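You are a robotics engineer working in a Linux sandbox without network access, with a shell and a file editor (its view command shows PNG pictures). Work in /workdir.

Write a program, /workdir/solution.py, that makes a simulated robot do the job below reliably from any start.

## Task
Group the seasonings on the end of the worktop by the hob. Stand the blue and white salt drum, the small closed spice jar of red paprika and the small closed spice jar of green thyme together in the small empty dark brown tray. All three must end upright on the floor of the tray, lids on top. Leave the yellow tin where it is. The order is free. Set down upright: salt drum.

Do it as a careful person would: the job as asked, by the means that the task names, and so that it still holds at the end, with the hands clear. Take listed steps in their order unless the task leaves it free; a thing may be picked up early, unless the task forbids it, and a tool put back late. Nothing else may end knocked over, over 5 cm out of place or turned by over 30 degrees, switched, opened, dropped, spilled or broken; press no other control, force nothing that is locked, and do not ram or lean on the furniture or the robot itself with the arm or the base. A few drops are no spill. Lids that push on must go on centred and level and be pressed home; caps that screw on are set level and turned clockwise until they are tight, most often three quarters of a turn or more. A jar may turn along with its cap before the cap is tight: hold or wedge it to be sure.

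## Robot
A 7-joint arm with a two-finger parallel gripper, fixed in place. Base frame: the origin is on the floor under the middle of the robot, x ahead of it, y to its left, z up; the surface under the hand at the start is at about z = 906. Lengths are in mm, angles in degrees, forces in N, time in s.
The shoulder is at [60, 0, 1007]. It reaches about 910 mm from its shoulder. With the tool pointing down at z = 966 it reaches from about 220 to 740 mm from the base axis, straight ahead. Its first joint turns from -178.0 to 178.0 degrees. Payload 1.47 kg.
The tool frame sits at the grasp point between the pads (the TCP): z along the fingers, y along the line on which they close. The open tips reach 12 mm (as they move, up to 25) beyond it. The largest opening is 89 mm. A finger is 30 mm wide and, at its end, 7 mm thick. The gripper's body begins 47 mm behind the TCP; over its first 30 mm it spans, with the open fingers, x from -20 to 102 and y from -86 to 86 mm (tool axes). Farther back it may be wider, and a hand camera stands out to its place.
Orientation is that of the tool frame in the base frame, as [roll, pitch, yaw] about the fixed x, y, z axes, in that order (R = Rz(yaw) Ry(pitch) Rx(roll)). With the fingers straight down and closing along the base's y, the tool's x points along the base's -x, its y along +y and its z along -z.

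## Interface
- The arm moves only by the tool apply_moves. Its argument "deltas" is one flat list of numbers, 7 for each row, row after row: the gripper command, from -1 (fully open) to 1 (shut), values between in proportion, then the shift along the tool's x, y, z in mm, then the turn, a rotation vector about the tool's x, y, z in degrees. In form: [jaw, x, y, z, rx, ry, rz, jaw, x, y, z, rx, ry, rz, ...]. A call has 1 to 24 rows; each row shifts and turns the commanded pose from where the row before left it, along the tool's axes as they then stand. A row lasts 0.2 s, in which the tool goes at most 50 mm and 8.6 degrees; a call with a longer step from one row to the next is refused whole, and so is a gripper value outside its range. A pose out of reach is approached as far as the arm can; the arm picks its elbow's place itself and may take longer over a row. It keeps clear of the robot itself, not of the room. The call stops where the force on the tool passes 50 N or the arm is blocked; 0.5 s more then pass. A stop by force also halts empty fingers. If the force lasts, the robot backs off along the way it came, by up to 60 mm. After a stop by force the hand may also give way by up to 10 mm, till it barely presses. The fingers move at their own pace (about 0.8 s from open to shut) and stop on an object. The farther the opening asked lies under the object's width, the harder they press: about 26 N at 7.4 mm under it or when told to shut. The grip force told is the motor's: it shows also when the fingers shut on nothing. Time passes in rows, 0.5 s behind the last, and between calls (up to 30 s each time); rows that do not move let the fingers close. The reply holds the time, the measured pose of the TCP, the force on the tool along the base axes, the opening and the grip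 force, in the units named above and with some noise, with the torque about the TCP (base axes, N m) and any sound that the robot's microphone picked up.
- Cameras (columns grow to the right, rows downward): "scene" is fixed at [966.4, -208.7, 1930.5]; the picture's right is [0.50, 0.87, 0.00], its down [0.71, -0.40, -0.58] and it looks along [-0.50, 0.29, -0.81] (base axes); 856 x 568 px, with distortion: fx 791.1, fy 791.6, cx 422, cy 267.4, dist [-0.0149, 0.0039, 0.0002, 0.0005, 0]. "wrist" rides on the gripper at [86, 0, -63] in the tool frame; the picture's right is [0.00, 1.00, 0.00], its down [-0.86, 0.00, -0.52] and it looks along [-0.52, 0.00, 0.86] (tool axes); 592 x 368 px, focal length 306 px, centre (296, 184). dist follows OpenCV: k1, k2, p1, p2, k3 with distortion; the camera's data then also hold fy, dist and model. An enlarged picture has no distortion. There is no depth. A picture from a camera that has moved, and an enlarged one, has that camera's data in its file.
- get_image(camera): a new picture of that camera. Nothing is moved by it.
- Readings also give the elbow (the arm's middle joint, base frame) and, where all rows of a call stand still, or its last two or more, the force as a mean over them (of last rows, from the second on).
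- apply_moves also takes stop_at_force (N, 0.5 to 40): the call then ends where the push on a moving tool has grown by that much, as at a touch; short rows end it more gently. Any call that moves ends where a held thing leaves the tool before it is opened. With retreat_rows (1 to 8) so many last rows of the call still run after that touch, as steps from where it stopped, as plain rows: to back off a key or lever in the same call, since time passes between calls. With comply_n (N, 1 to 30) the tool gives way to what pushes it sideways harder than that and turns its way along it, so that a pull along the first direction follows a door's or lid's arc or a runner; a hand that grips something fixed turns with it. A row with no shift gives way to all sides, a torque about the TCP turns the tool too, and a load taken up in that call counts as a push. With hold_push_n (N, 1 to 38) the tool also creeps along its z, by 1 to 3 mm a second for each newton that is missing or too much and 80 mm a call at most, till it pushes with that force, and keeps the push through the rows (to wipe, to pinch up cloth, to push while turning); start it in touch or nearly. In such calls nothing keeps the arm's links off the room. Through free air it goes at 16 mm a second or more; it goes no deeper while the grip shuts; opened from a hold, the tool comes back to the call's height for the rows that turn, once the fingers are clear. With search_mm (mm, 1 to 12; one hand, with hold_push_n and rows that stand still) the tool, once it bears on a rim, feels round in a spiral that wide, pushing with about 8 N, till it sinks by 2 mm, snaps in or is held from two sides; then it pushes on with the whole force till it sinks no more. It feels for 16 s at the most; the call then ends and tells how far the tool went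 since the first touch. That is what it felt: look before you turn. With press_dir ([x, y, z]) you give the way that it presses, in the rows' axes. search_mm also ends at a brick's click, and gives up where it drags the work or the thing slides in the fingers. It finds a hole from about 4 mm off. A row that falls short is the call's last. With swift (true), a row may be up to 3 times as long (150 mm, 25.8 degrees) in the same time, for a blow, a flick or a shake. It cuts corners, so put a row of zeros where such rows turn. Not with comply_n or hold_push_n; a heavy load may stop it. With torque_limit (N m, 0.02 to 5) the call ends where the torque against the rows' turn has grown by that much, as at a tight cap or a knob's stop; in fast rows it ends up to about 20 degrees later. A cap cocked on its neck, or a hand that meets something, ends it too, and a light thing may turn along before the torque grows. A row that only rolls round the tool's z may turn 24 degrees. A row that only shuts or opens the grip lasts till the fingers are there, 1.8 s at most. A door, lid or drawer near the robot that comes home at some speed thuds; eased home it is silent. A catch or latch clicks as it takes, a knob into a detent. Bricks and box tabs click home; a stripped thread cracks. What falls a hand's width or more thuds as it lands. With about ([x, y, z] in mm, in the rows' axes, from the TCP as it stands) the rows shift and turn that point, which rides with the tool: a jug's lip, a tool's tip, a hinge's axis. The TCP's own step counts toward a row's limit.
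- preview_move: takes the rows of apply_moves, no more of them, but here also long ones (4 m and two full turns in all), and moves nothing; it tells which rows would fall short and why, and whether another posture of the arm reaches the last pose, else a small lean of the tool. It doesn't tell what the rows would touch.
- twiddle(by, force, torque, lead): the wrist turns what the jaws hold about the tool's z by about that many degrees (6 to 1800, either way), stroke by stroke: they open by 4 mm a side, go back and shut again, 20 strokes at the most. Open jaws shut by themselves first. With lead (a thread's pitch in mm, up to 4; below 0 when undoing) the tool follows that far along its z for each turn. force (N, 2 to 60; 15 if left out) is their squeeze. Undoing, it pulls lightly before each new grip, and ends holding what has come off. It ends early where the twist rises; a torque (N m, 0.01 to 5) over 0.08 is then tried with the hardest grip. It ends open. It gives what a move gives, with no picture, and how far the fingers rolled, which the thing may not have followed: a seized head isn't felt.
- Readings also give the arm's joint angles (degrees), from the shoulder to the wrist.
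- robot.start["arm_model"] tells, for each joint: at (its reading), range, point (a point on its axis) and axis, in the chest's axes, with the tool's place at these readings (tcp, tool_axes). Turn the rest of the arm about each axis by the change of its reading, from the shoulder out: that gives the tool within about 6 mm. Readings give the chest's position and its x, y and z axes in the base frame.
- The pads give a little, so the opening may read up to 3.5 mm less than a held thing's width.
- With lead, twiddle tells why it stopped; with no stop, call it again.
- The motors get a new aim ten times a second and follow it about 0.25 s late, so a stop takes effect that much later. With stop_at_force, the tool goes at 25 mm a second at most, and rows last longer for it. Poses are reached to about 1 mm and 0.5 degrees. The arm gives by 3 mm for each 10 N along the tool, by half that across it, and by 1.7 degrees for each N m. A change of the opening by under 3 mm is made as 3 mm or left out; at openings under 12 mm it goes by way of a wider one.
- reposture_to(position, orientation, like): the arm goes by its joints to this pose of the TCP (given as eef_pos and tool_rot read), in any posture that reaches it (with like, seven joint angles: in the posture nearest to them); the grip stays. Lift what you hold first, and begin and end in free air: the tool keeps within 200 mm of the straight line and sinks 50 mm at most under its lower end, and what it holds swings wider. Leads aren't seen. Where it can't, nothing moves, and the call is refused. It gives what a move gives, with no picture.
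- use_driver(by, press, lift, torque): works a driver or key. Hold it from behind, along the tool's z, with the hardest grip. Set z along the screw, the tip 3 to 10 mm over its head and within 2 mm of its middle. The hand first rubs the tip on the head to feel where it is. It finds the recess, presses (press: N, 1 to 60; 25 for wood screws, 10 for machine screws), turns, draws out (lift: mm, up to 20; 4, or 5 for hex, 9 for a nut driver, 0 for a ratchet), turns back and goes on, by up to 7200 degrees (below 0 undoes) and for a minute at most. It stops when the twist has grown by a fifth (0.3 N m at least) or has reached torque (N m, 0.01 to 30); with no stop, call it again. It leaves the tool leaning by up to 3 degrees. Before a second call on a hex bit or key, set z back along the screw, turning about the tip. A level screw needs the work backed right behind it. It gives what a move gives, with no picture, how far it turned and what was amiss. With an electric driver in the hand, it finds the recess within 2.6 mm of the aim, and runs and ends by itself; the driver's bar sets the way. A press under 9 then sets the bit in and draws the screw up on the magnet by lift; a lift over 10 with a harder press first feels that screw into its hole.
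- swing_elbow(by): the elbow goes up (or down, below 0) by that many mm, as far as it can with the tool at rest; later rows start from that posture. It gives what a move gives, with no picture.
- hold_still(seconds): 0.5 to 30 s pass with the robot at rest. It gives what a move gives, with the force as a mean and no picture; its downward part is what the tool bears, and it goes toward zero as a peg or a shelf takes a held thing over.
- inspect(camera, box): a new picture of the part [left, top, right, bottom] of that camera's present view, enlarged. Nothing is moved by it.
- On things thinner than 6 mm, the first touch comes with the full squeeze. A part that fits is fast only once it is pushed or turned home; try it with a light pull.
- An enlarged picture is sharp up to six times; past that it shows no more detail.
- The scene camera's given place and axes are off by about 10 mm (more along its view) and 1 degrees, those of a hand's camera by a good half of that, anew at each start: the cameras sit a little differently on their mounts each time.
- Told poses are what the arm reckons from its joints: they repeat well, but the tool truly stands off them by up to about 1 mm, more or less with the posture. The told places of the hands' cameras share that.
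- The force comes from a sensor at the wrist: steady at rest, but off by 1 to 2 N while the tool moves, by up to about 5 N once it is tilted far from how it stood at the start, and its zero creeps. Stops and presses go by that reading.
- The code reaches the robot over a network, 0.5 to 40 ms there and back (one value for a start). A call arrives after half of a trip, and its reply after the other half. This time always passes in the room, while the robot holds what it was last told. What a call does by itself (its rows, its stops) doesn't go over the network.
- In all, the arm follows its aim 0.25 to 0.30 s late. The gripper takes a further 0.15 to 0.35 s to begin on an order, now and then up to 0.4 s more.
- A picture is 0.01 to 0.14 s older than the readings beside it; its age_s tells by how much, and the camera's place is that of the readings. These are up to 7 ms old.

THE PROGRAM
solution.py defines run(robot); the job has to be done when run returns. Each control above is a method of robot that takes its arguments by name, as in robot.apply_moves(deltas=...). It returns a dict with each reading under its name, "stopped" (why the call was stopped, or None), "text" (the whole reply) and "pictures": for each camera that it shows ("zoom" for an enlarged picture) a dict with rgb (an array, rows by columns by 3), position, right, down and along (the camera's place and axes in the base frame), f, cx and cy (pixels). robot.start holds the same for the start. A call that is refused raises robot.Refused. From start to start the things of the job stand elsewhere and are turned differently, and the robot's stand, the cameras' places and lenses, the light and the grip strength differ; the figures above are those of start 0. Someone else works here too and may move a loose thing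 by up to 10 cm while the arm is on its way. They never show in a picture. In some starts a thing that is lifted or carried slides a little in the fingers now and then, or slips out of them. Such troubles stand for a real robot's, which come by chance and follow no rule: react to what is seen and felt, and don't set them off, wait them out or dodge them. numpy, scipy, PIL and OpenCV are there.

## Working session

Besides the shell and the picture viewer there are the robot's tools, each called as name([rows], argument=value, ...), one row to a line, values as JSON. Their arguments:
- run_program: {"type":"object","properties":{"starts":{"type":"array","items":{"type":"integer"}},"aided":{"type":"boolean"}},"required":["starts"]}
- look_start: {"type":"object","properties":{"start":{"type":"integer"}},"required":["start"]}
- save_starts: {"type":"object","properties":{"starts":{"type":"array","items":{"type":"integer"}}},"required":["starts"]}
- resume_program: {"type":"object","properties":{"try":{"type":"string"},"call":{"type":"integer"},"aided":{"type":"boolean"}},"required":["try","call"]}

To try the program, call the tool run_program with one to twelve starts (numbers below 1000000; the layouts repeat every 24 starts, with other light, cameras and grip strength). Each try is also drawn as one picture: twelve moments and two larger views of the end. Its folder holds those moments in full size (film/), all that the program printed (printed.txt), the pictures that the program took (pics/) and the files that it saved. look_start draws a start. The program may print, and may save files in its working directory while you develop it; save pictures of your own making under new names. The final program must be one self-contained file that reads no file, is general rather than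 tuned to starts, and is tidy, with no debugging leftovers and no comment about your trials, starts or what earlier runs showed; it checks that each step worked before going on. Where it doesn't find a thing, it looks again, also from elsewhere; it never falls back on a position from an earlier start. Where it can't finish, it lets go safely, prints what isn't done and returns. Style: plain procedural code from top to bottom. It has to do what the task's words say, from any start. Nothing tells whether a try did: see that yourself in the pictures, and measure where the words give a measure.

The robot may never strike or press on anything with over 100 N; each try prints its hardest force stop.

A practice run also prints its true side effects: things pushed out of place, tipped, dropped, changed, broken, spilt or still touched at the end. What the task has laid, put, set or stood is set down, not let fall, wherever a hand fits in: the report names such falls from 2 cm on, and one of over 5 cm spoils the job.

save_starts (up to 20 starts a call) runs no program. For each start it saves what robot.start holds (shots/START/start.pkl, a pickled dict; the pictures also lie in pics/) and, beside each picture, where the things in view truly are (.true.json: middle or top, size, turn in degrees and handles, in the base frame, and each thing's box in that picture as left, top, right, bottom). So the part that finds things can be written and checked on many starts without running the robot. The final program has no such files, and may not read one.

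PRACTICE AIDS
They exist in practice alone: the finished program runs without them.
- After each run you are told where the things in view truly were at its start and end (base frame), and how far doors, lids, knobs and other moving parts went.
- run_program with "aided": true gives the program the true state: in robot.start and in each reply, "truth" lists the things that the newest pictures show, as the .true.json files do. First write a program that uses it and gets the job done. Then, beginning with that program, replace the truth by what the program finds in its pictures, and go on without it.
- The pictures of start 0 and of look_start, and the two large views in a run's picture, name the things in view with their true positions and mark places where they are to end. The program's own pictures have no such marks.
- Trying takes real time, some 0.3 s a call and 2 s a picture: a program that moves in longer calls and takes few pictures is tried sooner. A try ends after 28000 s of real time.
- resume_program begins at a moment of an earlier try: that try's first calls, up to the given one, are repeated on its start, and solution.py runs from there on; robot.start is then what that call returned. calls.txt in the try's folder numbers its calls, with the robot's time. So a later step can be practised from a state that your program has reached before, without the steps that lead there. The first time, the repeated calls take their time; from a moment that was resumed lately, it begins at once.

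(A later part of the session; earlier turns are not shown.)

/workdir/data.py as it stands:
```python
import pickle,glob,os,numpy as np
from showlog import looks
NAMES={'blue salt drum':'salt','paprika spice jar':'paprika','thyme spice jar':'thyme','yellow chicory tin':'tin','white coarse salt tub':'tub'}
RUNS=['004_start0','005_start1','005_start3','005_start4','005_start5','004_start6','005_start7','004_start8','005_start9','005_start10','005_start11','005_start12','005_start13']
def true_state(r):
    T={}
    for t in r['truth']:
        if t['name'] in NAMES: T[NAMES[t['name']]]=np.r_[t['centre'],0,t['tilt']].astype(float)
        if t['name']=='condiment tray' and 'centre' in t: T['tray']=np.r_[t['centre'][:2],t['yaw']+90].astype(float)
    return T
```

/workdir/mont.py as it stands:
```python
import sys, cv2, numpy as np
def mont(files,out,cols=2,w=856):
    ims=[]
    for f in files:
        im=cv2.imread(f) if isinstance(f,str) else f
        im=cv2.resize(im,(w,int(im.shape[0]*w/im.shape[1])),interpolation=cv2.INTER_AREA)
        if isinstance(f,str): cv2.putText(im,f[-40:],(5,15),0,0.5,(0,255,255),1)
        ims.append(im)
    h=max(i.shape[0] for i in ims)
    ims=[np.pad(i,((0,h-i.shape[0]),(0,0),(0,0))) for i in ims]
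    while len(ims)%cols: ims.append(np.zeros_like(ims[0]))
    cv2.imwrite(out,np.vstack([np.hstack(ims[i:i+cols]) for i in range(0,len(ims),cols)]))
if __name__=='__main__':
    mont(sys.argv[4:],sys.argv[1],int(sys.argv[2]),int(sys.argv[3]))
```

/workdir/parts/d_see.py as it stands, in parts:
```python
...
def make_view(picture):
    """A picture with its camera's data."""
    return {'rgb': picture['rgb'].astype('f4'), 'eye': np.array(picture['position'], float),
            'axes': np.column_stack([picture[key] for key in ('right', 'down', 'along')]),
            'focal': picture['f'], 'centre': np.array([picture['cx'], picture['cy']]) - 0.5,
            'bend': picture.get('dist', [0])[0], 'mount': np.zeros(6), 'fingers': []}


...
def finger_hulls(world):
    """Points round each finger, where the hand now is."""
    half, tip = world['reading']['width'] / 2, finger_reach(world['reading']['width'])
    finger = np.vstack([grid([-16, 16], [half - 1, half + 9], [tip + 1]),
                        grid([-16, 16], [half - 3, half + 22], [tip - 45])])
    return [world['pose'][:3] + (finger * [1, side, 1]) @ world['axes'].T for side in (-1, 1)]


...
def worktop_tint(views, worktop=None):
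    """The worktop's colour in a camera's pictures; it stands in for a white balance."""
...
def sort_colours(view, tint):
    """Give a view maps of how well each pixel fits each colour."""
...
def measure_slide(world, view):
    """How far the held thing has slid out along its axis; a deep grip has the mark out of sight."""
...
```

View /workdir/runs/007_start3/film.png

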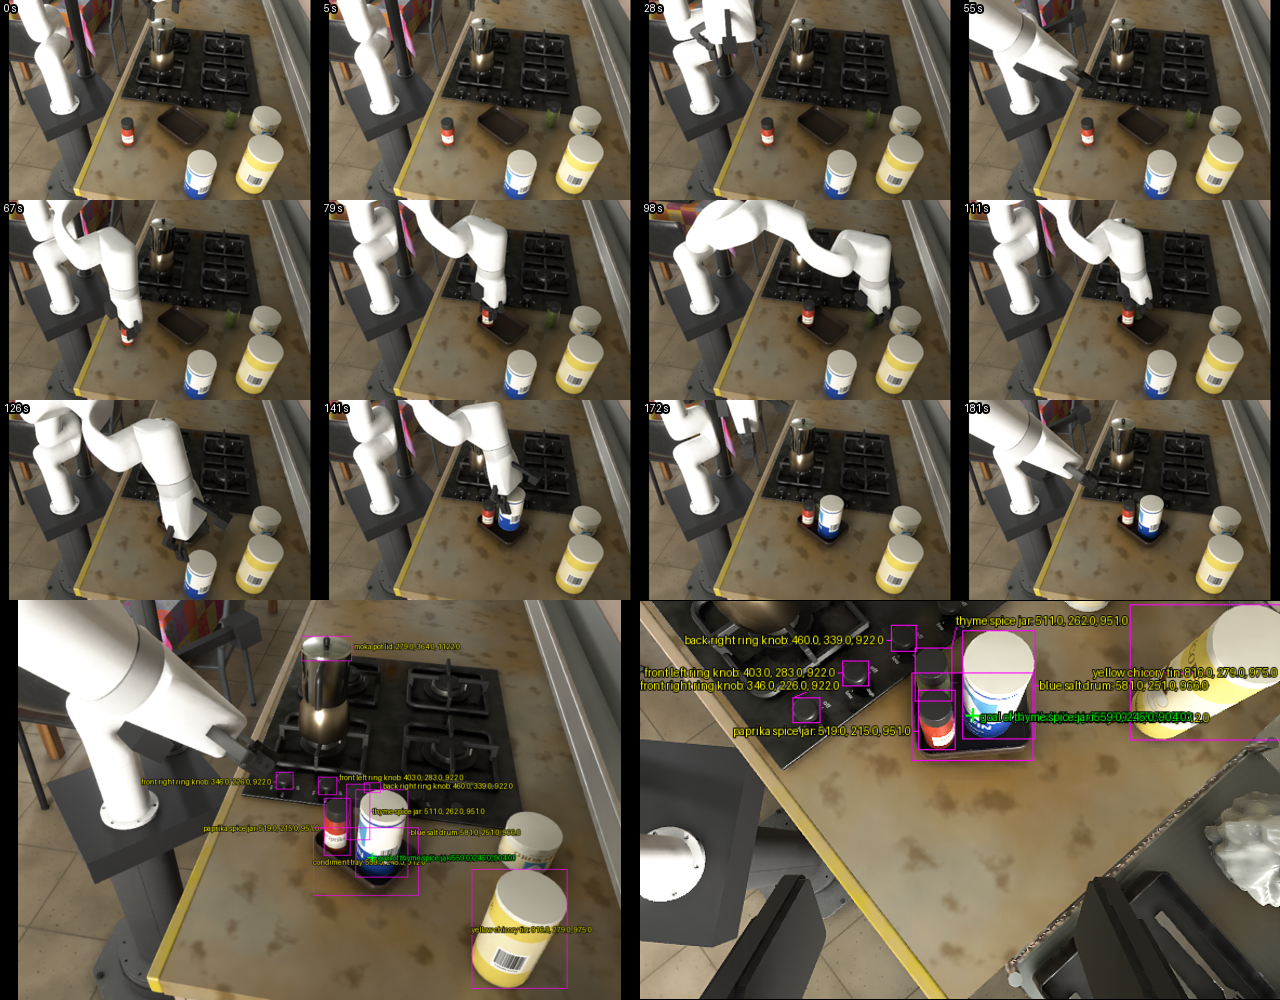

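run_program(starts=[49,50,52,53,54,55,60,62], aided=true)

```text
start 49: the program ran to its end; ended at 173 s after 86 calls; force stops 0; side effects: none; picture: runs/008_start49/film.png
truly, at the start (base frame, mm): blue salt drum middle [327.0, 426.0, 962.0], turned -40.0 degrees; condiment tray top [126.0, 391.0, 904.0], turned 131.0 degrees; paprika spice jar middle [261.0, 309.0, 947.0], turned 90.0 degrees; thyme spice jar middle [207.0, 602.0, 947.0], turned -179.0 degrees; moka pot lid middle [-160.0, 405.0, 1122.0], turned to -0.0 degrees (shut 0.0, open 100.0); moka pot top middle [-138.0, 405.0, 1068.0], turned 0.0 degrees; moka pot boiler middle [-160.0, 405.0, 980.0], turned 0.0 degrees; front right ring knob middle [-15.0, 355.0, 922.0], turned to 0.0 degrees (shut 0.0, open 160.0); front left ring knob middle [-15.0, 435.0, 922.0], turned to 0.0 degrees (shut 0.0, open 160.0); back right ring knob middle [-15.0, 515.0, 922.0], turned to 0.0 degrees (shut 0.0, open 160.0); condiment tray middle [126.0, 391.0, 912.0], turned 131.0 degrees; back left ring knob middle [-15.0, 595.0, 922.0], turned to 0.0 degrees (shut 0.0, open 160.0); hob spark button middle [-15.0, 672.0, 907.0], slid to -0.0 (shut 0.0, open 2.0)
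truly, at the end (base frame, mm): blue salt drum middle [144.0, 406.0, 966.0], turned -41.0 degrees; paprika spice jar middle [110.0, 345.0, 951.0], turned 91.0 degrees; thyme spice jar middle [78.0, 381.0, 951.0], turned 171.0 degrees; yellow chicory tin middle [330.0, 590.0, 975.0], turned -50.0 degrees; condiment tray middle [126.0, 391.0, 912.0], turned 131.0 degrees
truly, parts that move: moka pot lid turns from 0 (shut) to 100 (open) degrees: -0 at the start, -0 to -0 on the way, -0 at the end; front right ring knob turns from 0 (shut) to 160 (open) degrees: 0 at the start, 0 to 0 on the way, 0 at the end; front left ring knob turns from 0 (shut) to 160 (open) degrees: 0 at the start, 0 to 0 on the way, 0 at the end; back right ring knob turns from 0 (shut) to 160 (open) degrees: 0 at the start, 0 to 0 on the way, 0 at the end; back left ring knob turns from 0 (shut) to 160 (open) degrees: 0 at the start, 0 to 0 on the way, 0 at the end; hob spark button slides from 0 (shut) to 2 (open) mm: -0 at the start, -0 to -0 on the way, -0 at the end; candle drawer slides from 0 (shut) to 384 (open) mm: 0 at the start, 0 to 0 on the way, 0 at the end

start 50: the program ran to its end; ended at 652 s after 308 calls; force stops 0; side effects: condiment tray was pushed out of place; picture: runs/008_start50/film.png
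truly, at the start (base frame, mm): blue salt drum middle [699.0, 262.0, 962.0], turned 53.0 degrees; condiment tray top [515.0, 36.0, 904.0], turned -174.0 degrees; paprika spice jar middle [681.0, 76.0, 947.0], turned -45.0 degrees; thyme spice jar middle [436.0, 189.0, 947.0], turned -46.0 degrees; condiment tray middle [515.0, 36.0, 912.0], turned -174.0 degrees
truly, at the end (base frame, mm): blue salt drum middle [492.0, -28.0, 966.0], turned 103.0 degrees; paprika spice jar middle [422.0, -4.0, 951.0], turned 43.0 degrees; thyme spice jar middle [454.0, 33.0, 951.0], turned 53.0 degrees; condiment tray middle [469.0, -15.0, 912.0], turned -132.0 degrees; yellow chicory tin middle [758.0, 147.0, 975.0], turned -95.0 degrees; front right ring knob middle [346.0, 226.0, 922.0], turned to 0.0 degrees (shut 0.0, open 160.0); front left ring knob middle [403.0, 283.0, 922.0], turned to 0.0 degrees (shut 0.0, open 160.0); back right ring knob middle [460.0, 340.0, 922.0], turned to 0.0 degrees (shut 0.0, open 160.0); moka pot lid middle [279.0, 364.0, 1122.0], turned to -0.0 degrees (shut 0.0, open 100.0)
truly, parts that move: front right ring knob turns from 0 (shut) to 160 (open) degrees: 0 at the start, 0 to 0 on the way, 0 at the end; front left ring knob turns from 0 (shut) to 160 (open) degrees: 0 at the start, 0 to 0 on the way, 0 at the end; back right ring knob turns from 0 (shut) to 160 (open) degrees: 0 at the start, 0 to 0 on the way, 0 at the end; back left ring knob turns from 0 (shut) to 160 (open) degrees: 0 at the start, 0 to 0 on the way, 0 at the end; hob spark button slides from 0 (shut) to 2 (open) mm: -0 at the start, -0 to -0 on the way, -0 at the end; candle drawer slides from 0 (shut) to 384 (open) mm: 0 at the start, 0 to 0 on the way, 0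 at the end; moka pot lid turns from 0 (shut) to 100 (open) degrees: -0 at the start, -0 to -0 on the way, -0 at the end

start 52: the program ran to its end; ended at 183 s after 95 calls; force stops 0; side effects: none; picture: runs/008_start52/film.png
truly, at the start (base frame, mm): blue salt drum middle [543.0, -271.0, 962.0], turned 82.0 degrees; condiment tray top [426.0, -147.0, 904.0], turned -93.0 degrees; paprika spice jar middle [590.0, -367.0, 947.0], turned -111.0 degrees; thyme spice jar middle [638.0, -80.0, 947.0], turned 180.0 degrees; condiment tray middle [426.0, -147.0, 912.0], turned -93.0 degrees; yellow chicory tin middle [688.0, -280.0, 975.0], turned -140.0 degrees; front left ring knob middle [435.0, 15.0, 922.0], turned to 0.0 degrees (shut 0.0, open 160.0); back right ring knob middle [515.0, 15.0, 922.0], turned to 0.0 degrees (shut 0.0, open 160.0); back left ring knob middle [595.0, 15.0, 922.0], turned to 0.0 degrees (shut 0.0, open 160.0); moka pot lid middle [405.0, 160.0, 1122.0], turned to -0.0 degrees (shut 0.0, open 100.0); moka pot top middle [405.0, 137.0, 1068.0], turned -90.0 degrees; hob spark button middle [672.0, 15.0, 907.0], slid to -0.0 (shut 0.0, open 2.0)
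truly, at the end (base frame, mm): blue salt drum middle [453.0, -157.0, 966.0], turned 22.0 degrees; condiment tray top [426.0, -147.0, 904.0], turned -93.0 degrees; paprika spice jar middle [381.0, -169.0, 951.0], turned -105.0 degrees; thyme spice jar middle [395.0, -121.0, 951.0], turned 169.0 degrees; moka pot lid middle [405.0, 160.0, 1122.0], turned to -0.0 degrees (shut 0.0, open 100.0); moka pot top middle [405.0, 137.0, 1068.0], turned -90.0 degrees; front right ring knob middle [355.0, 15.0, 922.0], turned to -0.0 degrees (shut 0.0, open 160.0); condiment tray middle [426.0, -147.0, 912.0], turned -93.0 degrees; front left ring knob middle [435.0, 15.0, 922.0], turned to 0.0 degrees (shut 0.0, open 160.0); back right ring knob middle [515.0, 15.0, 922.0], turned to 0.0 degrees (shut 0.0, open 160.0); back left ring knob middle [595.0, 15.0, 922.0], turned to 0.0 degrees (shut 0.0, open 160.0)
truly, parts that move: front left ring knob turns from 0 (shut) to 160 (open) degrees: 0 at the start, 0 to 0 on the way, 0 at the end; back right ring knob turns from 0 (shut) to 160 (open) degrees: 0 at the start, 0 to 0 on the way, 0 at the end; back left ring knob turns from 0 (shut) to 160 (open) degrees: 0 at the start, 0 to 0 on the way, 0 at the end; moka pot lid turns from 0 (shut) to 100 (open) degrees: -0 at the start, -0 to -0 on the way, -0 at the end; hob spark button slides from 0 (shut) to 2 (open) mm: -0 at the start, -0 to -0 on the way, -0 at the end; front right ring knob turns from 0 (shut) to 160 (open) degrees: -0 at the start, -0 to -0 on the way, -0 at the end

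start 53: the program ran to its end; ended at 218 s after 115 calls; force stops 0; side effects: none; picture: runs/008_start53/film.png
truly, at the start (base frame, mm): blue salt drum middle [581.0, 157.0, 962.0], turned -155.0 degrees; condiment tray top [455.0, 93.0, 904.0], turned 48.0 degrees; paprika spice jar middle [544.0, -7.0, 947.0], turned -135.0 degrees; thyme spice jar middle [603.0, 451.0, 947.0], turned 45.0 degrees; front right ring knob middle [311.0, 262.0, 922.0], turned to 0.0 degrees (shut 0.0, open 160.0); condiment tray middle [455.0, 93.0, 912.0], turned 48.0 degrees; moka pot lid middle [244.0, 400.0, 1122.0], turned to -0.0 degrees (shut 0.0, open 100.0); moka pot top middle [260.0, 384.0, 1068.0], turned -45.0 degrees; front left ring knob middle [368.0, 318.0, 922.0], turned to 0.0 degrees (shut 0.0, open 160.0); moka pot boiler middle [244.0, 400.0, 980.0], turned -45.0 degrees; back right ring knob middle [424.0, 375.0, 922.0], turned to 0.0 degrees (shut 0.0, open 160.0); back left ring knob middle [481.0, 431.0, 922.0], turned to 0.0 degrees (shut 0.0, open 160.0)
truly, at the end (base frame, mm): blue salt drum middle [452.0, 73.0, 966.0], turned -152.0 degrees; paprika spice jar middle [392.0, 107.0, 951.0], turned -141.0 degrees; thyme spice jar middle [429.0, 138.0, 951.0], turned 36.0 degrees; condiment tray middle [437.0, 85.0, 912.0], turned 38.0 degrees; yellow chicory tin middle [728.0, 177.0, 975.0], turned -95.0 degrees; front right ring knob middle [311.0, 262.0, 922.0], turned to 0.0 degrees (shut 0.0, open 160.0); front left ring knob middle [368.0, 318.0, 922.0], turned to 0.0 degrees (shut 0.0, open 160.0)
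truly, parts that move: front right ring knob turns from 0 (shut) to 160 (open) degrees: 0 at the start, 0 to 0 on the way, 0 at the end; moka pot lid turns from 0 (shut) to 100 (open) degrees: -0 at the start, -0 to -0 on the way, -0 at the end; front left ring knob turns from 0 (shut) to 160 (open) degrees: 0 at the start, 0 to 0 on the way, 0 at the end; back right ring knob turns from 0 (shut) to 160 (open) degrees: 0 at the start, 0 to 0 on the way, 0 at the end; back left ring knob turns from 0 (shut) to 160 (open) degrees: 0 at the start, 0 to 0 on the way, 0 at the end; candle drawer slides from 0 (shut) to 384 (open) mm: 0 at the start, 0 to 0 on the way, 0 at the end; hob spark button slides from 0 (shut) to 2 (open) mm: -0 at the start, -0 to -0 on the way, -0 at the end

start 54: the program ran to its end; ended at 49 s after 40 calls; force stops 0; side effects: none; picture: runs/008_start54/film.png
truly, at the start (base frame, mm): blue salt drum middle [330.0, -738.0, 962.0], turned 174.0 degrees; condiment tray top [445.0, -357.0, 904.0], turned -168.0 degrees; paprika spice jar middle [466.0, -230.0, 947.0], turned 27.0 degrees; thyme spice jar middle [501.0, -528.0, 947.0], turned 96.0 degrees; lid middle [-70.0, -660.0, 1059.0], turned -180.0 degrees; black server middle [-171.0, -523.0, 956.0], turned 54.0 degrees; plum spatula middle [-151.0, -579.0, 957.0], turned -19.0 degrees; knotted bread bag middle [85.0, -630.0, 900.0], turned 180.0 degrees; tall pasta jar middle [-70.0, -660.0, 944.0], turned -180.0 degrees; quilted oven mitt middle [-70.0, -725.0, 1349.0], turned 180.0 degrees; table fork middle [0.0, -457.0, 826.0], turned -180.0 degrees; table spoon middle [-1.0, -414.0, 828.0], turned 180.0 degrees; black cutlery tray middle [0.0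, -375.0, 842.0], turned 180.0 degrees; yellow chicory tin middle [320.0, -600.0, 975.0], turned 130.0 degrees; table fork middle [0.0, -371.0, 826.0], turned -180.0 degrees; white spatula middle [-231.0, -525.0, 957.0], turned 125.0 degrees
truly, at the end (base frame, mm): blue salt drum middle [330.0, -738.0, 962.0], turned 174.0 degrees; condiment tray top [445.0, -357.0, 904.0], turned -168.0 degrees; paprika spice jar middle [466.0, -230.0, 947.0], turned 27.0 degrees; thyme spice jar middle [501.0, -528.0, 947.0], turned 96.0 degrees; lid middle [-70.0, -660.0, 1059.0], turned -180.0 degrees; quilted oven mitt middle [-70.0, -725.0, 1349.0], turned 180.0 degrees; black server middle [-171.0, -523.0, 956.0], turned 54.0 degrees; plum spatula middle [-151.0, -579.0, 957.0], turned -19.0 degrees; tall pasta jar middle [-70.0, -660.0, 944.0], turned -180.0 degrees; knotted bread bag middle [85.0, -630.0, 900.0], turned 180.0 degrees; yellow chicory tin middle [320.0, -600.0, 975.0], turned 130.0 degrees; white spatula middle [-231.0, -525.0, 957.0], turned 125.0 degrees; steel server middle [-198.0, -616.0, 956.0], turned -90.0 degrees; table fork middle [0.0, -457.0, 826.0], turned -180.0 degrees; table spoon middle [-1.0, -414.0, 828.0], turned 180.0 degrees; black cutlery tray middle [0.0, -375.0, 842.0], turned 180.0 degrees

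start 55: the program ran to its end; ended at 391 s after 183 calls; force stops 0; side effects: condiment tray was pushed out of place; picture: runs/008_start55/film.png
truly, at the start (base frame, mm): blue salt drum middle [317.0, 600.0, 962.0], turned 75.0 degrees; condiment tray top [153.0, 440.0, 904.0], turned -125.0 degrees; paprika spice jar middle [301.0, 516.0, 947.0], turned 91.0 degrees; thyme spice jar middle [80.0, 676.0, 947.0], turned -90.0 degrees; condiment tray middle [153.0, 440.0, 912.0], turned -125.0 degrees; front right ring knob middle [-15.0, 355.0, 922.0], turned to 0.0 degrees (shut 0.0, open 160.0); front left ring knob middle [-15.0, 435.0, 922.0], turned to 0.0 degrees (shut 0.0, open 160.0); yellow chicory tin middle [280.0, 726.0, 975.0], turned -50.0 degrees; back right ring knob middle [-15.0, 515.0, 922.0], turned to 0.0 degrees (shut 0.0, open 160.0)
truly, at the end (base frame, mm): blue salt drum middle [92.0, 361.0, 966.0], turned 61.0 degrees; paprika spice jar middle [153.0, 334.0, 951.0], turned 112.0 degrees; thyme spice jar middle [147.0, 387.0, 951.0], turned -85.0 degrees; condiment tray middle [113.0, 361.0, 912.0], turned -97.0 degrees; front right ring knob middle [-15.0, 355.0, 922.0], turned to 0.0 degrees (shut 0.0, open 160.0); front left ring knob middle [-15.0, 435.0, 922.0], turned to 0.0 degrees (shut 0.0, open 160.0); moka pot lid middle [-160.0, 405.0, 1122.0], turned to -0.0 degrees (shut 0.0, open 100.0)
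truly, parts that move: front right ring knob turns from 0 (shut) to 160 (open) degrees: 0 at the start, 0 to 0 on the way, 0 at the end; front left ring knob turns from 0 (shut) to 160 (open) degrees: 0 at the start, 0 to 0 on the way, 0 at the end; back right ring knob turns from 0 (shut) to 160 (open) degrees: 0 at the start, 0 to 0 on the way, 0 at the end; moka pot lid turns from 0 (shut) to 100 (open) degrees: -0 at the start, -0 to -0 on the way, -0 at the end; back left ring knob turns from 0 (shut) to 160 (open) degrees: 0 at the start, 0 to 0 on the way, 0 at the end; hob spark button slides from 0 (shut) to 2 (open) mm: -0 at the start, -0 to -0 on the way, -0 at the end

start 60: the program ran to its end; ended at 180 s after 96 calls; force stops 0; side effects: none; picture: runs/008_start60/film.png
truly, at the start (base frame, mm): blue salt drum middle [608.0, 119.0, 962.0], turned -157.0 degrees; condiment tray top [412.0, 182.0, 904.0], turned -120.0 degrees; paprika spice jar middle [512.0, 96.0, 947.0], turned -135.0 degrees; thyme spice jar middle [546.0, 419.0, 947.0], turned -43.0 degrees; condiment tray middle [412.0, 182.0, 912.0], turned -120.0 degrees
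truly, at the end (base frame, mm): blue salt drum middle [434.0, 170.0, 966.0], turned -158.0 degrees; condiment tray top [412.0, 182.0, 904.0], turned -120.0 degrees; paprika spice jar middle [363.0, 185.0, 951.0], turned -135.0 degrees; thyme spice jar middle [389.0, 225.0, 951.0], turned -93.0 degrees; moka pot lid middle [279.0, 435.0, 1122.0], turned to -0.0 degrees (shut 0.0, open 100.0); moka pot top middle [295.0, 419.0, 1068.0], turned -45.0 degrees; condiment tray middle [412.0, 182.0, 912.0], turned -120.0 degrees; front right ring knob middle [346.0, 297.0, 922.0], turned to 0.0 degrees (shut 0.0, open 160.0); front left ring knob middle [403.0, 354.0, 922.0], turned to 0.0 degrees (shut 0.0, open 160.0); yellow chicory tin middle [696.0, 280.0, 975.0], turned -95.0 degrees; back right ring knob middle [460.0, 410.0, 922.0], turned to 0.0 degrees (shut 0.0, open 160.0); moka pot boiler middle [279.0, 435.0, 980.0], turned -45.0 degrees; back left ring knob middle [516.0, 467.0, 922.0], turned to 0.0 degrees (shut 0.0, open 160.0)
truly, parts that move: front right ring knob turns from 0 (shut) to 160 (open) degrees: 0 at the start, 0 to 0 on the way, 0 at the end; moka pot lid turns from 0 (shut) to 100 (open) degrees: -0 at the start, -0 to -0 on the way, -0 at the end; front left ring knob turns from 0 (shut) to 160 (open) degrees: 0 at the start, 0 to 0 on the way, 0 at the end; back right ring knob turns from 0 (shut) to 160 (open) degrees: 0 at the start, 0 to 0 on the way, 0 at the end; back left ring knob turns from 0 (shut) to 160 (open) degrees: 0 at the start, 0 to 0 on the way, 0 at the end; hob spark button slides from 0 (shut) to 2 (open) mm: -0 at the start, -0 to -0 on the way, -0 at the end; candle drawer slides from 0 (shut) to 384 (open) mm: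 0 at the start, 0 to 0 on the way, 0 at the end

start 62: the program ran to its end; ended at 256 s after 126 calls; force stops 0; side effects: none; picture: runs/008_start62/film.png
truly, at the start (base frame, mm): blue salt drum middle [771.0, 152.0, 962.0], turned 80.0 degrees; condiment tray top [556.0, 197.0, 904.0], turned 63.0 degrees; paprika spice jar middle [651.0, 114.0, 947.0], turned -135.0 degrees; thyme spice jar middle [658.0, 404.0, 947.0], turned -135.0 degrees; condiment tray middle [556.0, 197.0, 912.0], turned 63.0 degrees; front right ring knob middle [382.0, 262.0, 922.0], turned to 0.0 degrees (shut 0.0, open 160.0)
truly, at the end (base frame, mm): blue salt drum middle [586.0, 181.0, 966.0], turned 81.0 degrees; condiment tray top [556.0, 197.0, 904.0], turned 63.0 degrees; paprika spice jar middle [505.0, 195.0, 951.0], turned -135.0 degrees; thyme spice jar middle [528.0, 235.0, 951.0], turned -157.0 degrees; moka pot lid middle [315.0, 400.0, 1122.0], turned to -0.0 degrees (shut 0.0, open 100.0); moka pot top middle [331.0, 384.0, 1068.0], turned -45.0 degrees; condiment tray middle [556.0, 197.0, 912.0], turned 63.0 degrees; front right ring knob middle [382.0, 262.0, 922.0], turned to 0.0 degrees (shut 0.0, open 160.0); front left ring knob middle [438.0, 318.0, 922.0], turned to 0.0 degrees (shut 0.0, open 160.0); back right ring knob middle [495.0, 375.0, 922.0], turned to 0.0 degrees (shut 0.0, open 160.0); moka pot boiler middle [315.0, 400.0, 980.0], turned -45.0 degrees; back left ring knob middle [552.0, 431.0, 922.0], turned to 0.0 degrees (shut 0.0, open 160.0); yellow chicory tin middle [835.0, 298.0, 975.0], turned -95.0 degrees
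truly, parts that move: front right ring knob turns from 0 (shut) to 160 (open) degrees: 0 at the start, 0 to 0 on the way, 0 at the end; moka pot lid turns from 0 (shut) to 100 (open) degrees: -0 at the start, -0 to -0 on the way, -0 at the end; front left ring knob turns from 0 (shut) to 160 (open) degrees: 0 at the start, 0 to 0 on the way, 0 at the end; back right ring knob turns from 0 (shut) to 160 (open) degrees: 0 at the start, 0 to 0 on the way, 0 at the end; back left ring knob turns from 0 (shut) to 160 (open) degrees: 0 at the start, 0 to 0 on the way, 0 at the end; hob spark button slides from 0 (shut) to 2 (open) mm: -0 at the start, -0 to -0 on the way, -0 at the end; candle drawer slides from 0 (shut) to 384 (open) mm: 0 at the start, 0 to 0 on the way, 0 at the end
```

```bash
cd /workdir && for s in 54 55 53; do echo "== $s"; grep -v '^  review [0-9]*  ' runs/008_start$s/out.txt | cut -c1-190 | head -32; done
```

```text
== 54
worktop 2 [ 205. -146.  900.  269.    0.] 8.0
Letting go and looking again: there is no clear way for the hand.
Letting go and looking again: there is no clear way for the hand.
Letting go and looking again: there is no clear way for the hand.
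Letting go and looking again: there is no clear way for the hand.
Letting go and looking again: there is no clear way for the hand.
Letting go and looking again: there is no clear way for the hand.
Letting go and looking again: there is no clear way for the hand.
Letting go and looking again: there is no clear way for the hand.
Letting go and looking again: there is no clear way for the hand.
Letting go and looking again: there is no clear way for the hand.
Letting go and looking again: there is no clear way for the hand.
Letting go and looking again: there is no clear way for the hand.
Not done: not seen standing in the tray: paprika, thyme, salt.
END 48.6 42
== 55
worktop 2 [398. 242. 900.  90.   0.] 4.5
worktop 3 [398. 242. 900.  90.   0.] 5.7
worktop 4 [398. 242. 900.  90.   0.] 4.3
worktop 5 [398. 242. 900.  90.   0.] 8.6
worktop 4 [392. 252. 900.  90.   0.] 11.3
worktop 4 [392. 252. 900.  90.   0.] 11.3
survey 48.5 look 7 missing [] sal[-1.9,0.8] tin[-2.0,1.3] tub[-1.8,-0.5] pap[-1.4,1.0] thy[-1.7,-0.2] tra[-1.0,1.7,-0.1] mount [ 1.8 -5.1  8.5  0.3  0.  -0.2]
PLAN 48.5 paprika tray 11 [ 0.  0. 18.  0.] [300. 517. 965. -70.   0.] [103. 447. 969. -70.   0.] 2.5
  review 9 MOVED sal[-6.1,10.0] tin[-2.0,1.3] tub[-1.8,-0.5] pap[-1.9,1.8] thy[-1.7,-0.2] tra[-1.0,1.7,-0.1] 0.1
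PLAN 78.5 paprika tray 7 [ 0.  0. 18.  0.] [299. 518. 965. -70.   0.] [174. 397. 969. -70.   0.] 1.2
  touch 0.7 [-0.3, -0.1, 0.5] 39.5
PLAN 107.7 thyme tray 20 [-2.  0.  7. 12.] [ 78. 676. 955.  70.  12.] [201. 436. 959.  70.  12.] 2.3
  review 17 MOVED sal[-1.8,0.7] tin[-2.0,1.3] tub[-1.8,-0.5] pap[-1.7,1.7] thy[-1.7,-0.2] tra[-1.5,1.3,-0.1] 0.1
PLAN 120.6 thyme tray 19 [-2.  0.  7. 12.] [ 78. 676. 955.  70.  12.] [201. 436. 959.  70.  12.] 2.3
  SLIDE 21 16.0 39.9 thy[-1.4,-0.8,0.9]
Letting go and looking again: the thyme has slipped in the fingers.
  touch 2.9 [0.1, -0.1, 0.5] 39.5
survey 178.3 look 26 missing [] tin[-2.5,0.3] tub[-2.0,-0.4] sal[-1.6,1.1] pap[-0.8,0.5] thy[-2.3,-0.1] tra[-0.8,1.9,0.1] mount [ 1.8 -5.1  8.5  0.3  0.  -0.2]
PLAN 178.3 thyme tray 17 [-2.  0.  7. 12.] [ 77. 675. 955. 100.  12.] [201. 436. 959.  70.  12.] 1.8
  review 33 MOVED tin[-2.5,0.3] tub[-2.0,-0.4] sal[-1.6,1.1] pap[5.2,30.5] thy[-5.5,-19.2,39.8,-0.6,12.0] tra[-31.2,-4.8,-89.2] 0.1
  review 34 MOVED tin[-2.5,0.3] tub[-2.0,-0.4] sal[-1.6,1.1] pap[5.2,30.5] thy[4.6,-17.0,40.8,0.6,10.0] tra[-3.9,-4.9,2.9] 0.1
Letting go and looking again: the paprika is not where it was.
  touch 37.9 [-0.2, -0.1, 1.7] 36.0
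survey 254.0 look 40 missing [] tin[-2.9,0.4] tub[-2.3,-0.0] sal[-1.9,1.1] pap[-0.8,1.3] thy[-1.8,0.1] tra[-1.4,1.8,-0.3] mount [ 1.8 -5.1  8.5  0.3  0.  -0.2]
PLAN 254.0 thyme tray 21 [-3.  0.  7. 22.] [107. 443. 955.  80.  22.] [147. 383. 959.  90.  22.] 3.2
  SLIDE 45 46.5 36.0 thy[-1.1,-3.6,-7.0]
Letting go and looking again: the thyme has slipped in the fingers.
  touch -7.6 [0.1, 0.3, 1.6] 36.0
survey 320.2 look 50 missing [] tin[-2.7,0.1] tub[-1.9,-0.2] sal[-1.7,1.1] pap[-0.5,1.6] thy[-1.4,0.5] tra[-1.3,2.0,-0.0] mount [ 1.8 -5.1  8.5  0.3  0.  -0.2]
PLAN 320.2 salt tray 18 [  7.   0.  32. -12.] [234. 641. 995. 210. -12.] [ 85. 360. 999. 200. -12.] 4.7
  SLIDE 55 3.5 67.5 sal[-1.5,0.1,-0.6]
  touch 1.2 [0.2, 0.1, -5.3] 67.5
== 53
worktop 2 [ 527. -113.  900.   45.    0.] 21.4
worktop 4 [520. -99. 900.  45.   0.] 13.3
worktop 4 [520. -99. 900.  45.   0.] 13.3
survey 27.5 look 4 missing [] sal[-2.6,-0.2] tin[-2.9,-1.2] tub[-0.8,-1.8] pap[-3.0,0.2] thy[-0.9,-0.7] tra[-3.7,1.3,-0.3] mount [-0.6  0.2  2.8  0.1  0.2  0.8]
PLAN 27.5 paprika tray 8 [ 0.  0. 18.  0.] [ 541.   -7.  965. -120.    0.] [ 403.  106.  969. -120.    0.] 1.3
  touch 0.4 [0.2, -0.1, 0.2] 39.6
PLAN 70.2 thyme tray 24 [  2.   0.   7. -12.] [ 602.  450.  955. -120.  -12.] [ 436.  141.  959. -120.  -12.] 2.4
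  touch 0.4 [-0.4, -0.4, 0.5] 40.0
PLAN 107.7 salt tray 5 [ 0.  0. 22.  0.] [578. 157. 985. -50.   0.] [469.  79. 989. -50.   0.] 0.1
  SLIDE 24 45.0 69.2 sal[-4.0,1.0,-2.1]
Letting go and looking again: the salt has slipped in the fingers.
While letting go: there is no clear way for the hand.
survey 158.9 look 29 missing [] tin[-2.7,-1.3] tub[-0.9,-2.3] sal[-2.4,-0.3] pap[-3.2,1.9] thy[-2.3,0.8] tra[-2.8,2.0,-0.4] mount [-0.6  0.2  2.8  0.1  0.2  0.8]
PLAN 158.9 salt tray 6 [ 0.  0. 22.  0.] [526. 118. 985. 120.   0.] [451.  72. 989. 120.   0.] 0.2
  touch 2.3 [0.4, -0.2, -5.5] 69.2
survey 217.9 look 39 missing [] tin[-3.0,-1.2] tub[-1.2,-1.7] sal[-3.2,0.5] pap[-3.1,0.8] thy[-2.6,0.1] tra[-3.8,1.4,0.6] mount [-0.6  0.2  2.8  0.1  0.2  0.8]
The salt drum, the paprika jar and the thyme jar stand in the tray.
END 217.9 156
```

```bash
cd /workdir && for s in 50 62; do echo "== $s"; grep -v '^  review [0-9]*  \|^worktop' runs/008_start$s/out.txt | cut -c1-170 | head -48; done
```

```text
== 50
survey 33.9 look 4 missing [] sal[1.8,1.2] tin[1.5,0.8] tub[0.7,0.6] pap[2.0,-0.1] thy[1.7,0.1] tra[2.9,1.5,0.7] mount [-3.5  4.1 -8.6  0.2  0.5 -0.1]
PLAN 33.9 paprika tray 10 [-4.  0. 17. 12.] [683.  76. 965. -10.  12.] [547.  -3. 969. -10.  12.] 2.2
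  touch 0.3 [0.2, 0.3, 0.4] 39.7
PLAN 80.9 thyme tray 17 [-2.  0.  7. 12.] [438. 189. 955.  20.  12.] [498.  -8. 959.  20.  12.] 2.9
  touch -0.2 [0.7, 0.5, 0.2] 39.7
PLAN 118.8 salt tray 13 [-15.   0.  17.  42.] [701. 263. 985. -10.  42.] [518.  63. 989. -70.  42.] 1.3
   STOP apply_moves stopped in row 10: the force on the tool changed by as much as was asked; the commanded pose now lies on the row's line, as far along as the tool got 
Letting go and looking again: a move was stopped: stopped in row 10: the force on the tool changed by as much as was asked; the commanded pose now lies on the row's line,
survey 170.8 look 25 missing [] tin[1.2,1.0] tub[0.5,0.5] sal[0.9,0.8] pap[1.4,0.9] thy[1.3,1.1] tra[2.4,1.3,1.6] mount [-3.5  4.1 -8.6  0.2  0.5 -0.1]
PLAN 170.8 salt tray 14 [ 15.   0.  17. -42.] [703. 264. 985. 170. -42.] [519.  62. 989. 110. -42.] 1.1
   STOP apply_moves stopped in row 10: the force on the tool changed by as much as was asked; the commanded pose now lies on the row's line, as far along as the tool got 
Letting go and looking again: a move was stopped: stopped in row 10: the force on the tool changed by as much as was asked; the commanded pose now lies on the row's line,
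survey 237.4 look 31 missing [] tin[1.1,1.2] tub[0.4,0.4] sal[0.7,1.1] pap[1.3,1.1] thy[1.3,1.3] tra[2.3,1.4,1.4] mount [-3.5  4.1 -8.6  0.2  0.5 -0.1]
PLAN 237.4 salt tray 16 [ 17.   0.  28. -32.] [706. 264. 995. 140. -32.] [519.  63. 999. 110. -32.] 1.2
  SLIDE 35 36.0 68.8 sal[0.3,-2.1,0.9]
Letting go and looking again: the salt has slipped in the fingers.
  touch 1.1 [0.4, 0.7, -0.3] 68.8
survey 315.0 look 40 missing [] tin[1.5,0.7] tub[0.7,0.5] sal[1.6,0.2] pap[1.3,0.5] thy[1.2,0.9] tra[2.1,1.5,1.2] mount [-3.5  4.1 -8.6  0.2  0.5 -0.1]
PLAN 315.0 salt tray 17 [-17.   0.  28.  32.] [709. 266. 995. -40.  32.] [519.  62. 999. -70.  32.] 1.3
Letting go and looking again: the thyme is not where it was.
  touch 36.9 [-0.1, 0.8, -3.4] 69.8
survey 383.6 look 52 missing [] tin[1.1,1.0] tub[0.4,0.5] sal[1.4,0.9] pap[1.9,-0.0] thy[1.3,-0.8] tra[0.2,29.7,89.3] mount [-3.5  4.1 -8.6  0.2  0.5 -0.1]
PLAN 383.6 paprika tray 19 [ 0.  0. 18.  0.] [ 521.  -27.  965. -130.    0.] [425.  -2. 969. -90.   0.] 5.0
  touch -3.5 [0.1, 0.7, 0.0] 39.7
PLAN 434.5 thyme tray 23 [ 0.  0. 18.  0.] [482. -59. 965. -30.   0.] [460. -35. 969. -30.   0.] 3.3
Letting go and looking again: the tray is not where it was.
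  touch -4.0 [0.0, 0.5, 0.3] 39.7
survey 507.6 look 69 missing [] tin[1.5,1.0] tub[0.7,0.9] sal[1.5,0.5] pap[2.2,0.0] thy[1.9,1.4] tra[1.4,2.1,-0.5] mount [-3.5  4.1 -8.6  0.2  0.5 -0.1]
PLAN 507.6 thyme tray 24 [  2.   0.   7. -12.] [567. -51. 955. 150. -12.] [ 455.   33.  959. -140.  -12.] 9.1
  SLIDE 73 4.5 39.7 thy[1.1,-0.5,-4.2]
  touch -3.9 [-0.7, 0.8, 0.4] 39.7
PLAN 586.0 salt tray 8 [ 0.  0. 22.  0.] [ 521.   60.  985. -120.    0.] [491. -26. 989. -50.   0.] 0.8
  SLIDE 91 3.5 67.3 sal[1.1,1.0,1.7]
  touch 1.9 [-0.2, 1.3, -4.7] 67.3
survey 651.6 look 100 missing [] tin[1.2,0.9] tub[0.4,0.3] sal[2.2,0.3] pap[2.0,0.4] thy[1.5,0.6] tra[1.1,-0.1,-0.3] mount [-3.5  4.1 -8.6  0.2  0.5 -0.1]
The salt drum, the paprika jar and the thyme jar stand in the tray.
END 651.6 410
== 62
survey 29.8 look 4 missing [] sal[-0.5,0.3] tin[-1.3,0.5] tub[-4.0,-1.0] pap[-0.8,-0.5] thy[-2.5,-0.4] tra[-3.1,-0.2,-0.2] mount [-0.5  1.4 -9.3  0.3 -0.6 -0.9]
PLAN 29.8 paprika tray 7 [ 0.  0. 18.  0.] [650. 114. 965. 140.   0.] [503. 196. 969. 140.   0.] 1.4
  touch 0.1 [-0.4, -0.1, 0.1] 39.5
PLAN 74.7 thyme tray 19 [-3.  0.  7. 22.] [656. 404. 955.  70.  22.] [527. 237. 959.  60.  22.] 2.0
  SLIDE 15 30.0 35.5 thy[0.8,2.6,12.5]
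Letting go and looking again: the thyme has slipped in the fingers.
  touch 12.9 [-0.6, -0.1, 1.1] 35.5
survey 136.5 look 20 missing [] tin[-1.1,-0.0] tub[-2.7,-1.0] sal[-0.2,-0.4] pap[-0.8,-1.5] thy[-2.3,0.3] tra[-1.0,-0.9,-0.1] mount [-0.5  1.4 -9.3  0.3 -0.6 -0.9]
PLAN 136.5 thyme tray 20 [  3.   0.   7. -22.] [ 652.  401.  955. -110.  -22.] [ 527.  236.  959. -120.  -22.] 2.2
  touch 7.1 [-1.2, -0.6, 0.7] 40.1
PLAN 189.8 salt tray 13 [-12.   0.  30.  22.] [771. 152. 995. -10.  22.] [575. 184. 999. -10.  22.] 0.8
  touch 3.3 [-0.1, -0.3, -4.1] 68.0
  review 35 MOVED tin[-1.1,-0.0] tub[-2.7,-1.0] sal[-1.1,-0.4] pap[-1.5,-1.4] thy[-0.3,0.4] tra[-0.9,-0.4,-0.0] 0.1
survey 256.1 look 39 missing [] tin[-1.1,0.9] tub[-2.9,0.2] sal[-1.4,-0.1] pap[-1.9,-1.2] thy[-2.0,-0.3] tra[-1.1,-1.5,0.0] mount [-0.5  1.4 -9.3  0.3 -0.6 -0.9]
The salt drum, the paprika jar and the thyme jar stand in the tray.
END 256.1 167
```

```bash
cd /workdir && cat >> dev.py <<'EOF'
def wlooks(run):
    L=pickle.load(open(f'/workdir/runs/{run}/log.pkl','rb')); out=[]
    for i,(n,k,w) in enumerate(L):
        if n=='look':
            r=L[i-1][2]; w['reading']=next(o for m,_,o in L[i::-1] if m!='look' and 'eef_pos' in o); v=make_view(r['pictures']['wrist']); v.update(pose=w['pose'],fingers=finger_hulls(w),mount=w['mount'])
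            sort_colours(v,worktop_tint([v]) if w['tint'] is None else w['tint']); out.append((k,w,v,r))
    return out
def label(v,t):
    im=(255*(v['rgb'][...,::-1]/255)**0.7).astype('u1'); cv2.putText(im,t,(5,22),0,.7,(0,255,255),2); return im
EOF
cat > t18.py <<'EOF'
from dev import *
ims=[]
for run,idx in (('008_start55',(31,32,33,34,35,36)),('008_start50',(44,45,46,47,48)),('008_start53',(24,))):
    L=wlooks(run)
    for i in idx:
        k,w,v,r=L[i]; T=true_state(r); n=w['held']
        print(run,i,k,n,w['reading']['t'],w['width'],w['reading']['ft_force'],w['pose'].round(),T.get(n),T.get('tray'),n and measure_slide(w,v))
        ims.append(label(v,f'{run[-2:]} {i} {k}'))
mont(ims,'tmp/a.png',4,480)
EOF
python t18.py
```

```text
008_start55 31 carry thyme 203.8 36.8 [0.2, 0.1, 0.4] [118. 595. 998.  90.  12.] [116. 609. 949.   0.   6.] [153. 440. -35.] 0.0
008_start55 32 carry thyme 206.2 36.8 [-0.3, -0.1, 0.7] [160. 516. 998.  80.  12.] [160. 530. 949.   0.   6.] [153. 440. -35.] 0.0
008_start55 33 carry thyme 208.6 36.4 [-0.2, 1.4, 3.3] [201. 436. 998.  70.  13.] [206. 455. 950.   0.  12.] [149. 409. -38.] 0.0
008_start55 34 carry thyme 211.6 36.4 [0.9, -0.6, 3.4] [166. 474. 998. 100.  11.] [161. 490. 949.   0.  10.] [148. 409. -37.] 0.0
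008_start55 35 carry thyme 214.5 36.4 [1.1, 0.7, 3.4] [103. 416. 998.  70.  12.] [108. 434. 950.   0.  11.] [113. 362.  -8.] 0.0
008_start55 36 put_back thyme 216.2 36.4 [1.0, 0.7, 3.3] [103. 416. 998.  70.  12.] [108. 434. 950.   0.  11.] [113. 362.  -8.] 0.0
008_start50 44 carry salt 336.3 69.8 [-0.2, 0.8, -4.0] [ 708.  266. 1036.  -40.   32.] [710. 264. 963.   0.   0.] [515.  36. -84.] 0.0
008_start50 45 carry salt 339.1 69.8 [0.1, 0.4, -5.5] [ 645.  198. 1037.  -50.   32.] [647. 196. 963.   0.   0.] [515.  36. -84.] 0.0
008_start50 46 carry salt 341.6 69.8 [0.0, 0.6, -5.0] [ 582.  130. 1038.  -60.   32.] [583. 127. 964.   0.   0.] [510.  32. -80.] 0.0
008_start50 47 carry salt 344.1 69.8 [0.1, 0.8, -5.5] [ 519.   63. 1037.  -70.   32.] [519.  60. 963.   0.   0.] [472. -17. -43.] 0.0
008_start50 48 put_back salt 345.8 69.8 [0.1, 0.7, -5.6] [ 519.   63. 1037.  -70.   32.] [519.  60. 964.   0.   0.] [472. -17. -43.] 0.0
008_start53 24 carry salt 126.6 69.2 [2.9, 1.6, 3.0] [ 524.  118. 1028.  -50.    0.] [528. 117. 963.   0.   1.] [439.  86. 129.] 45.0
```

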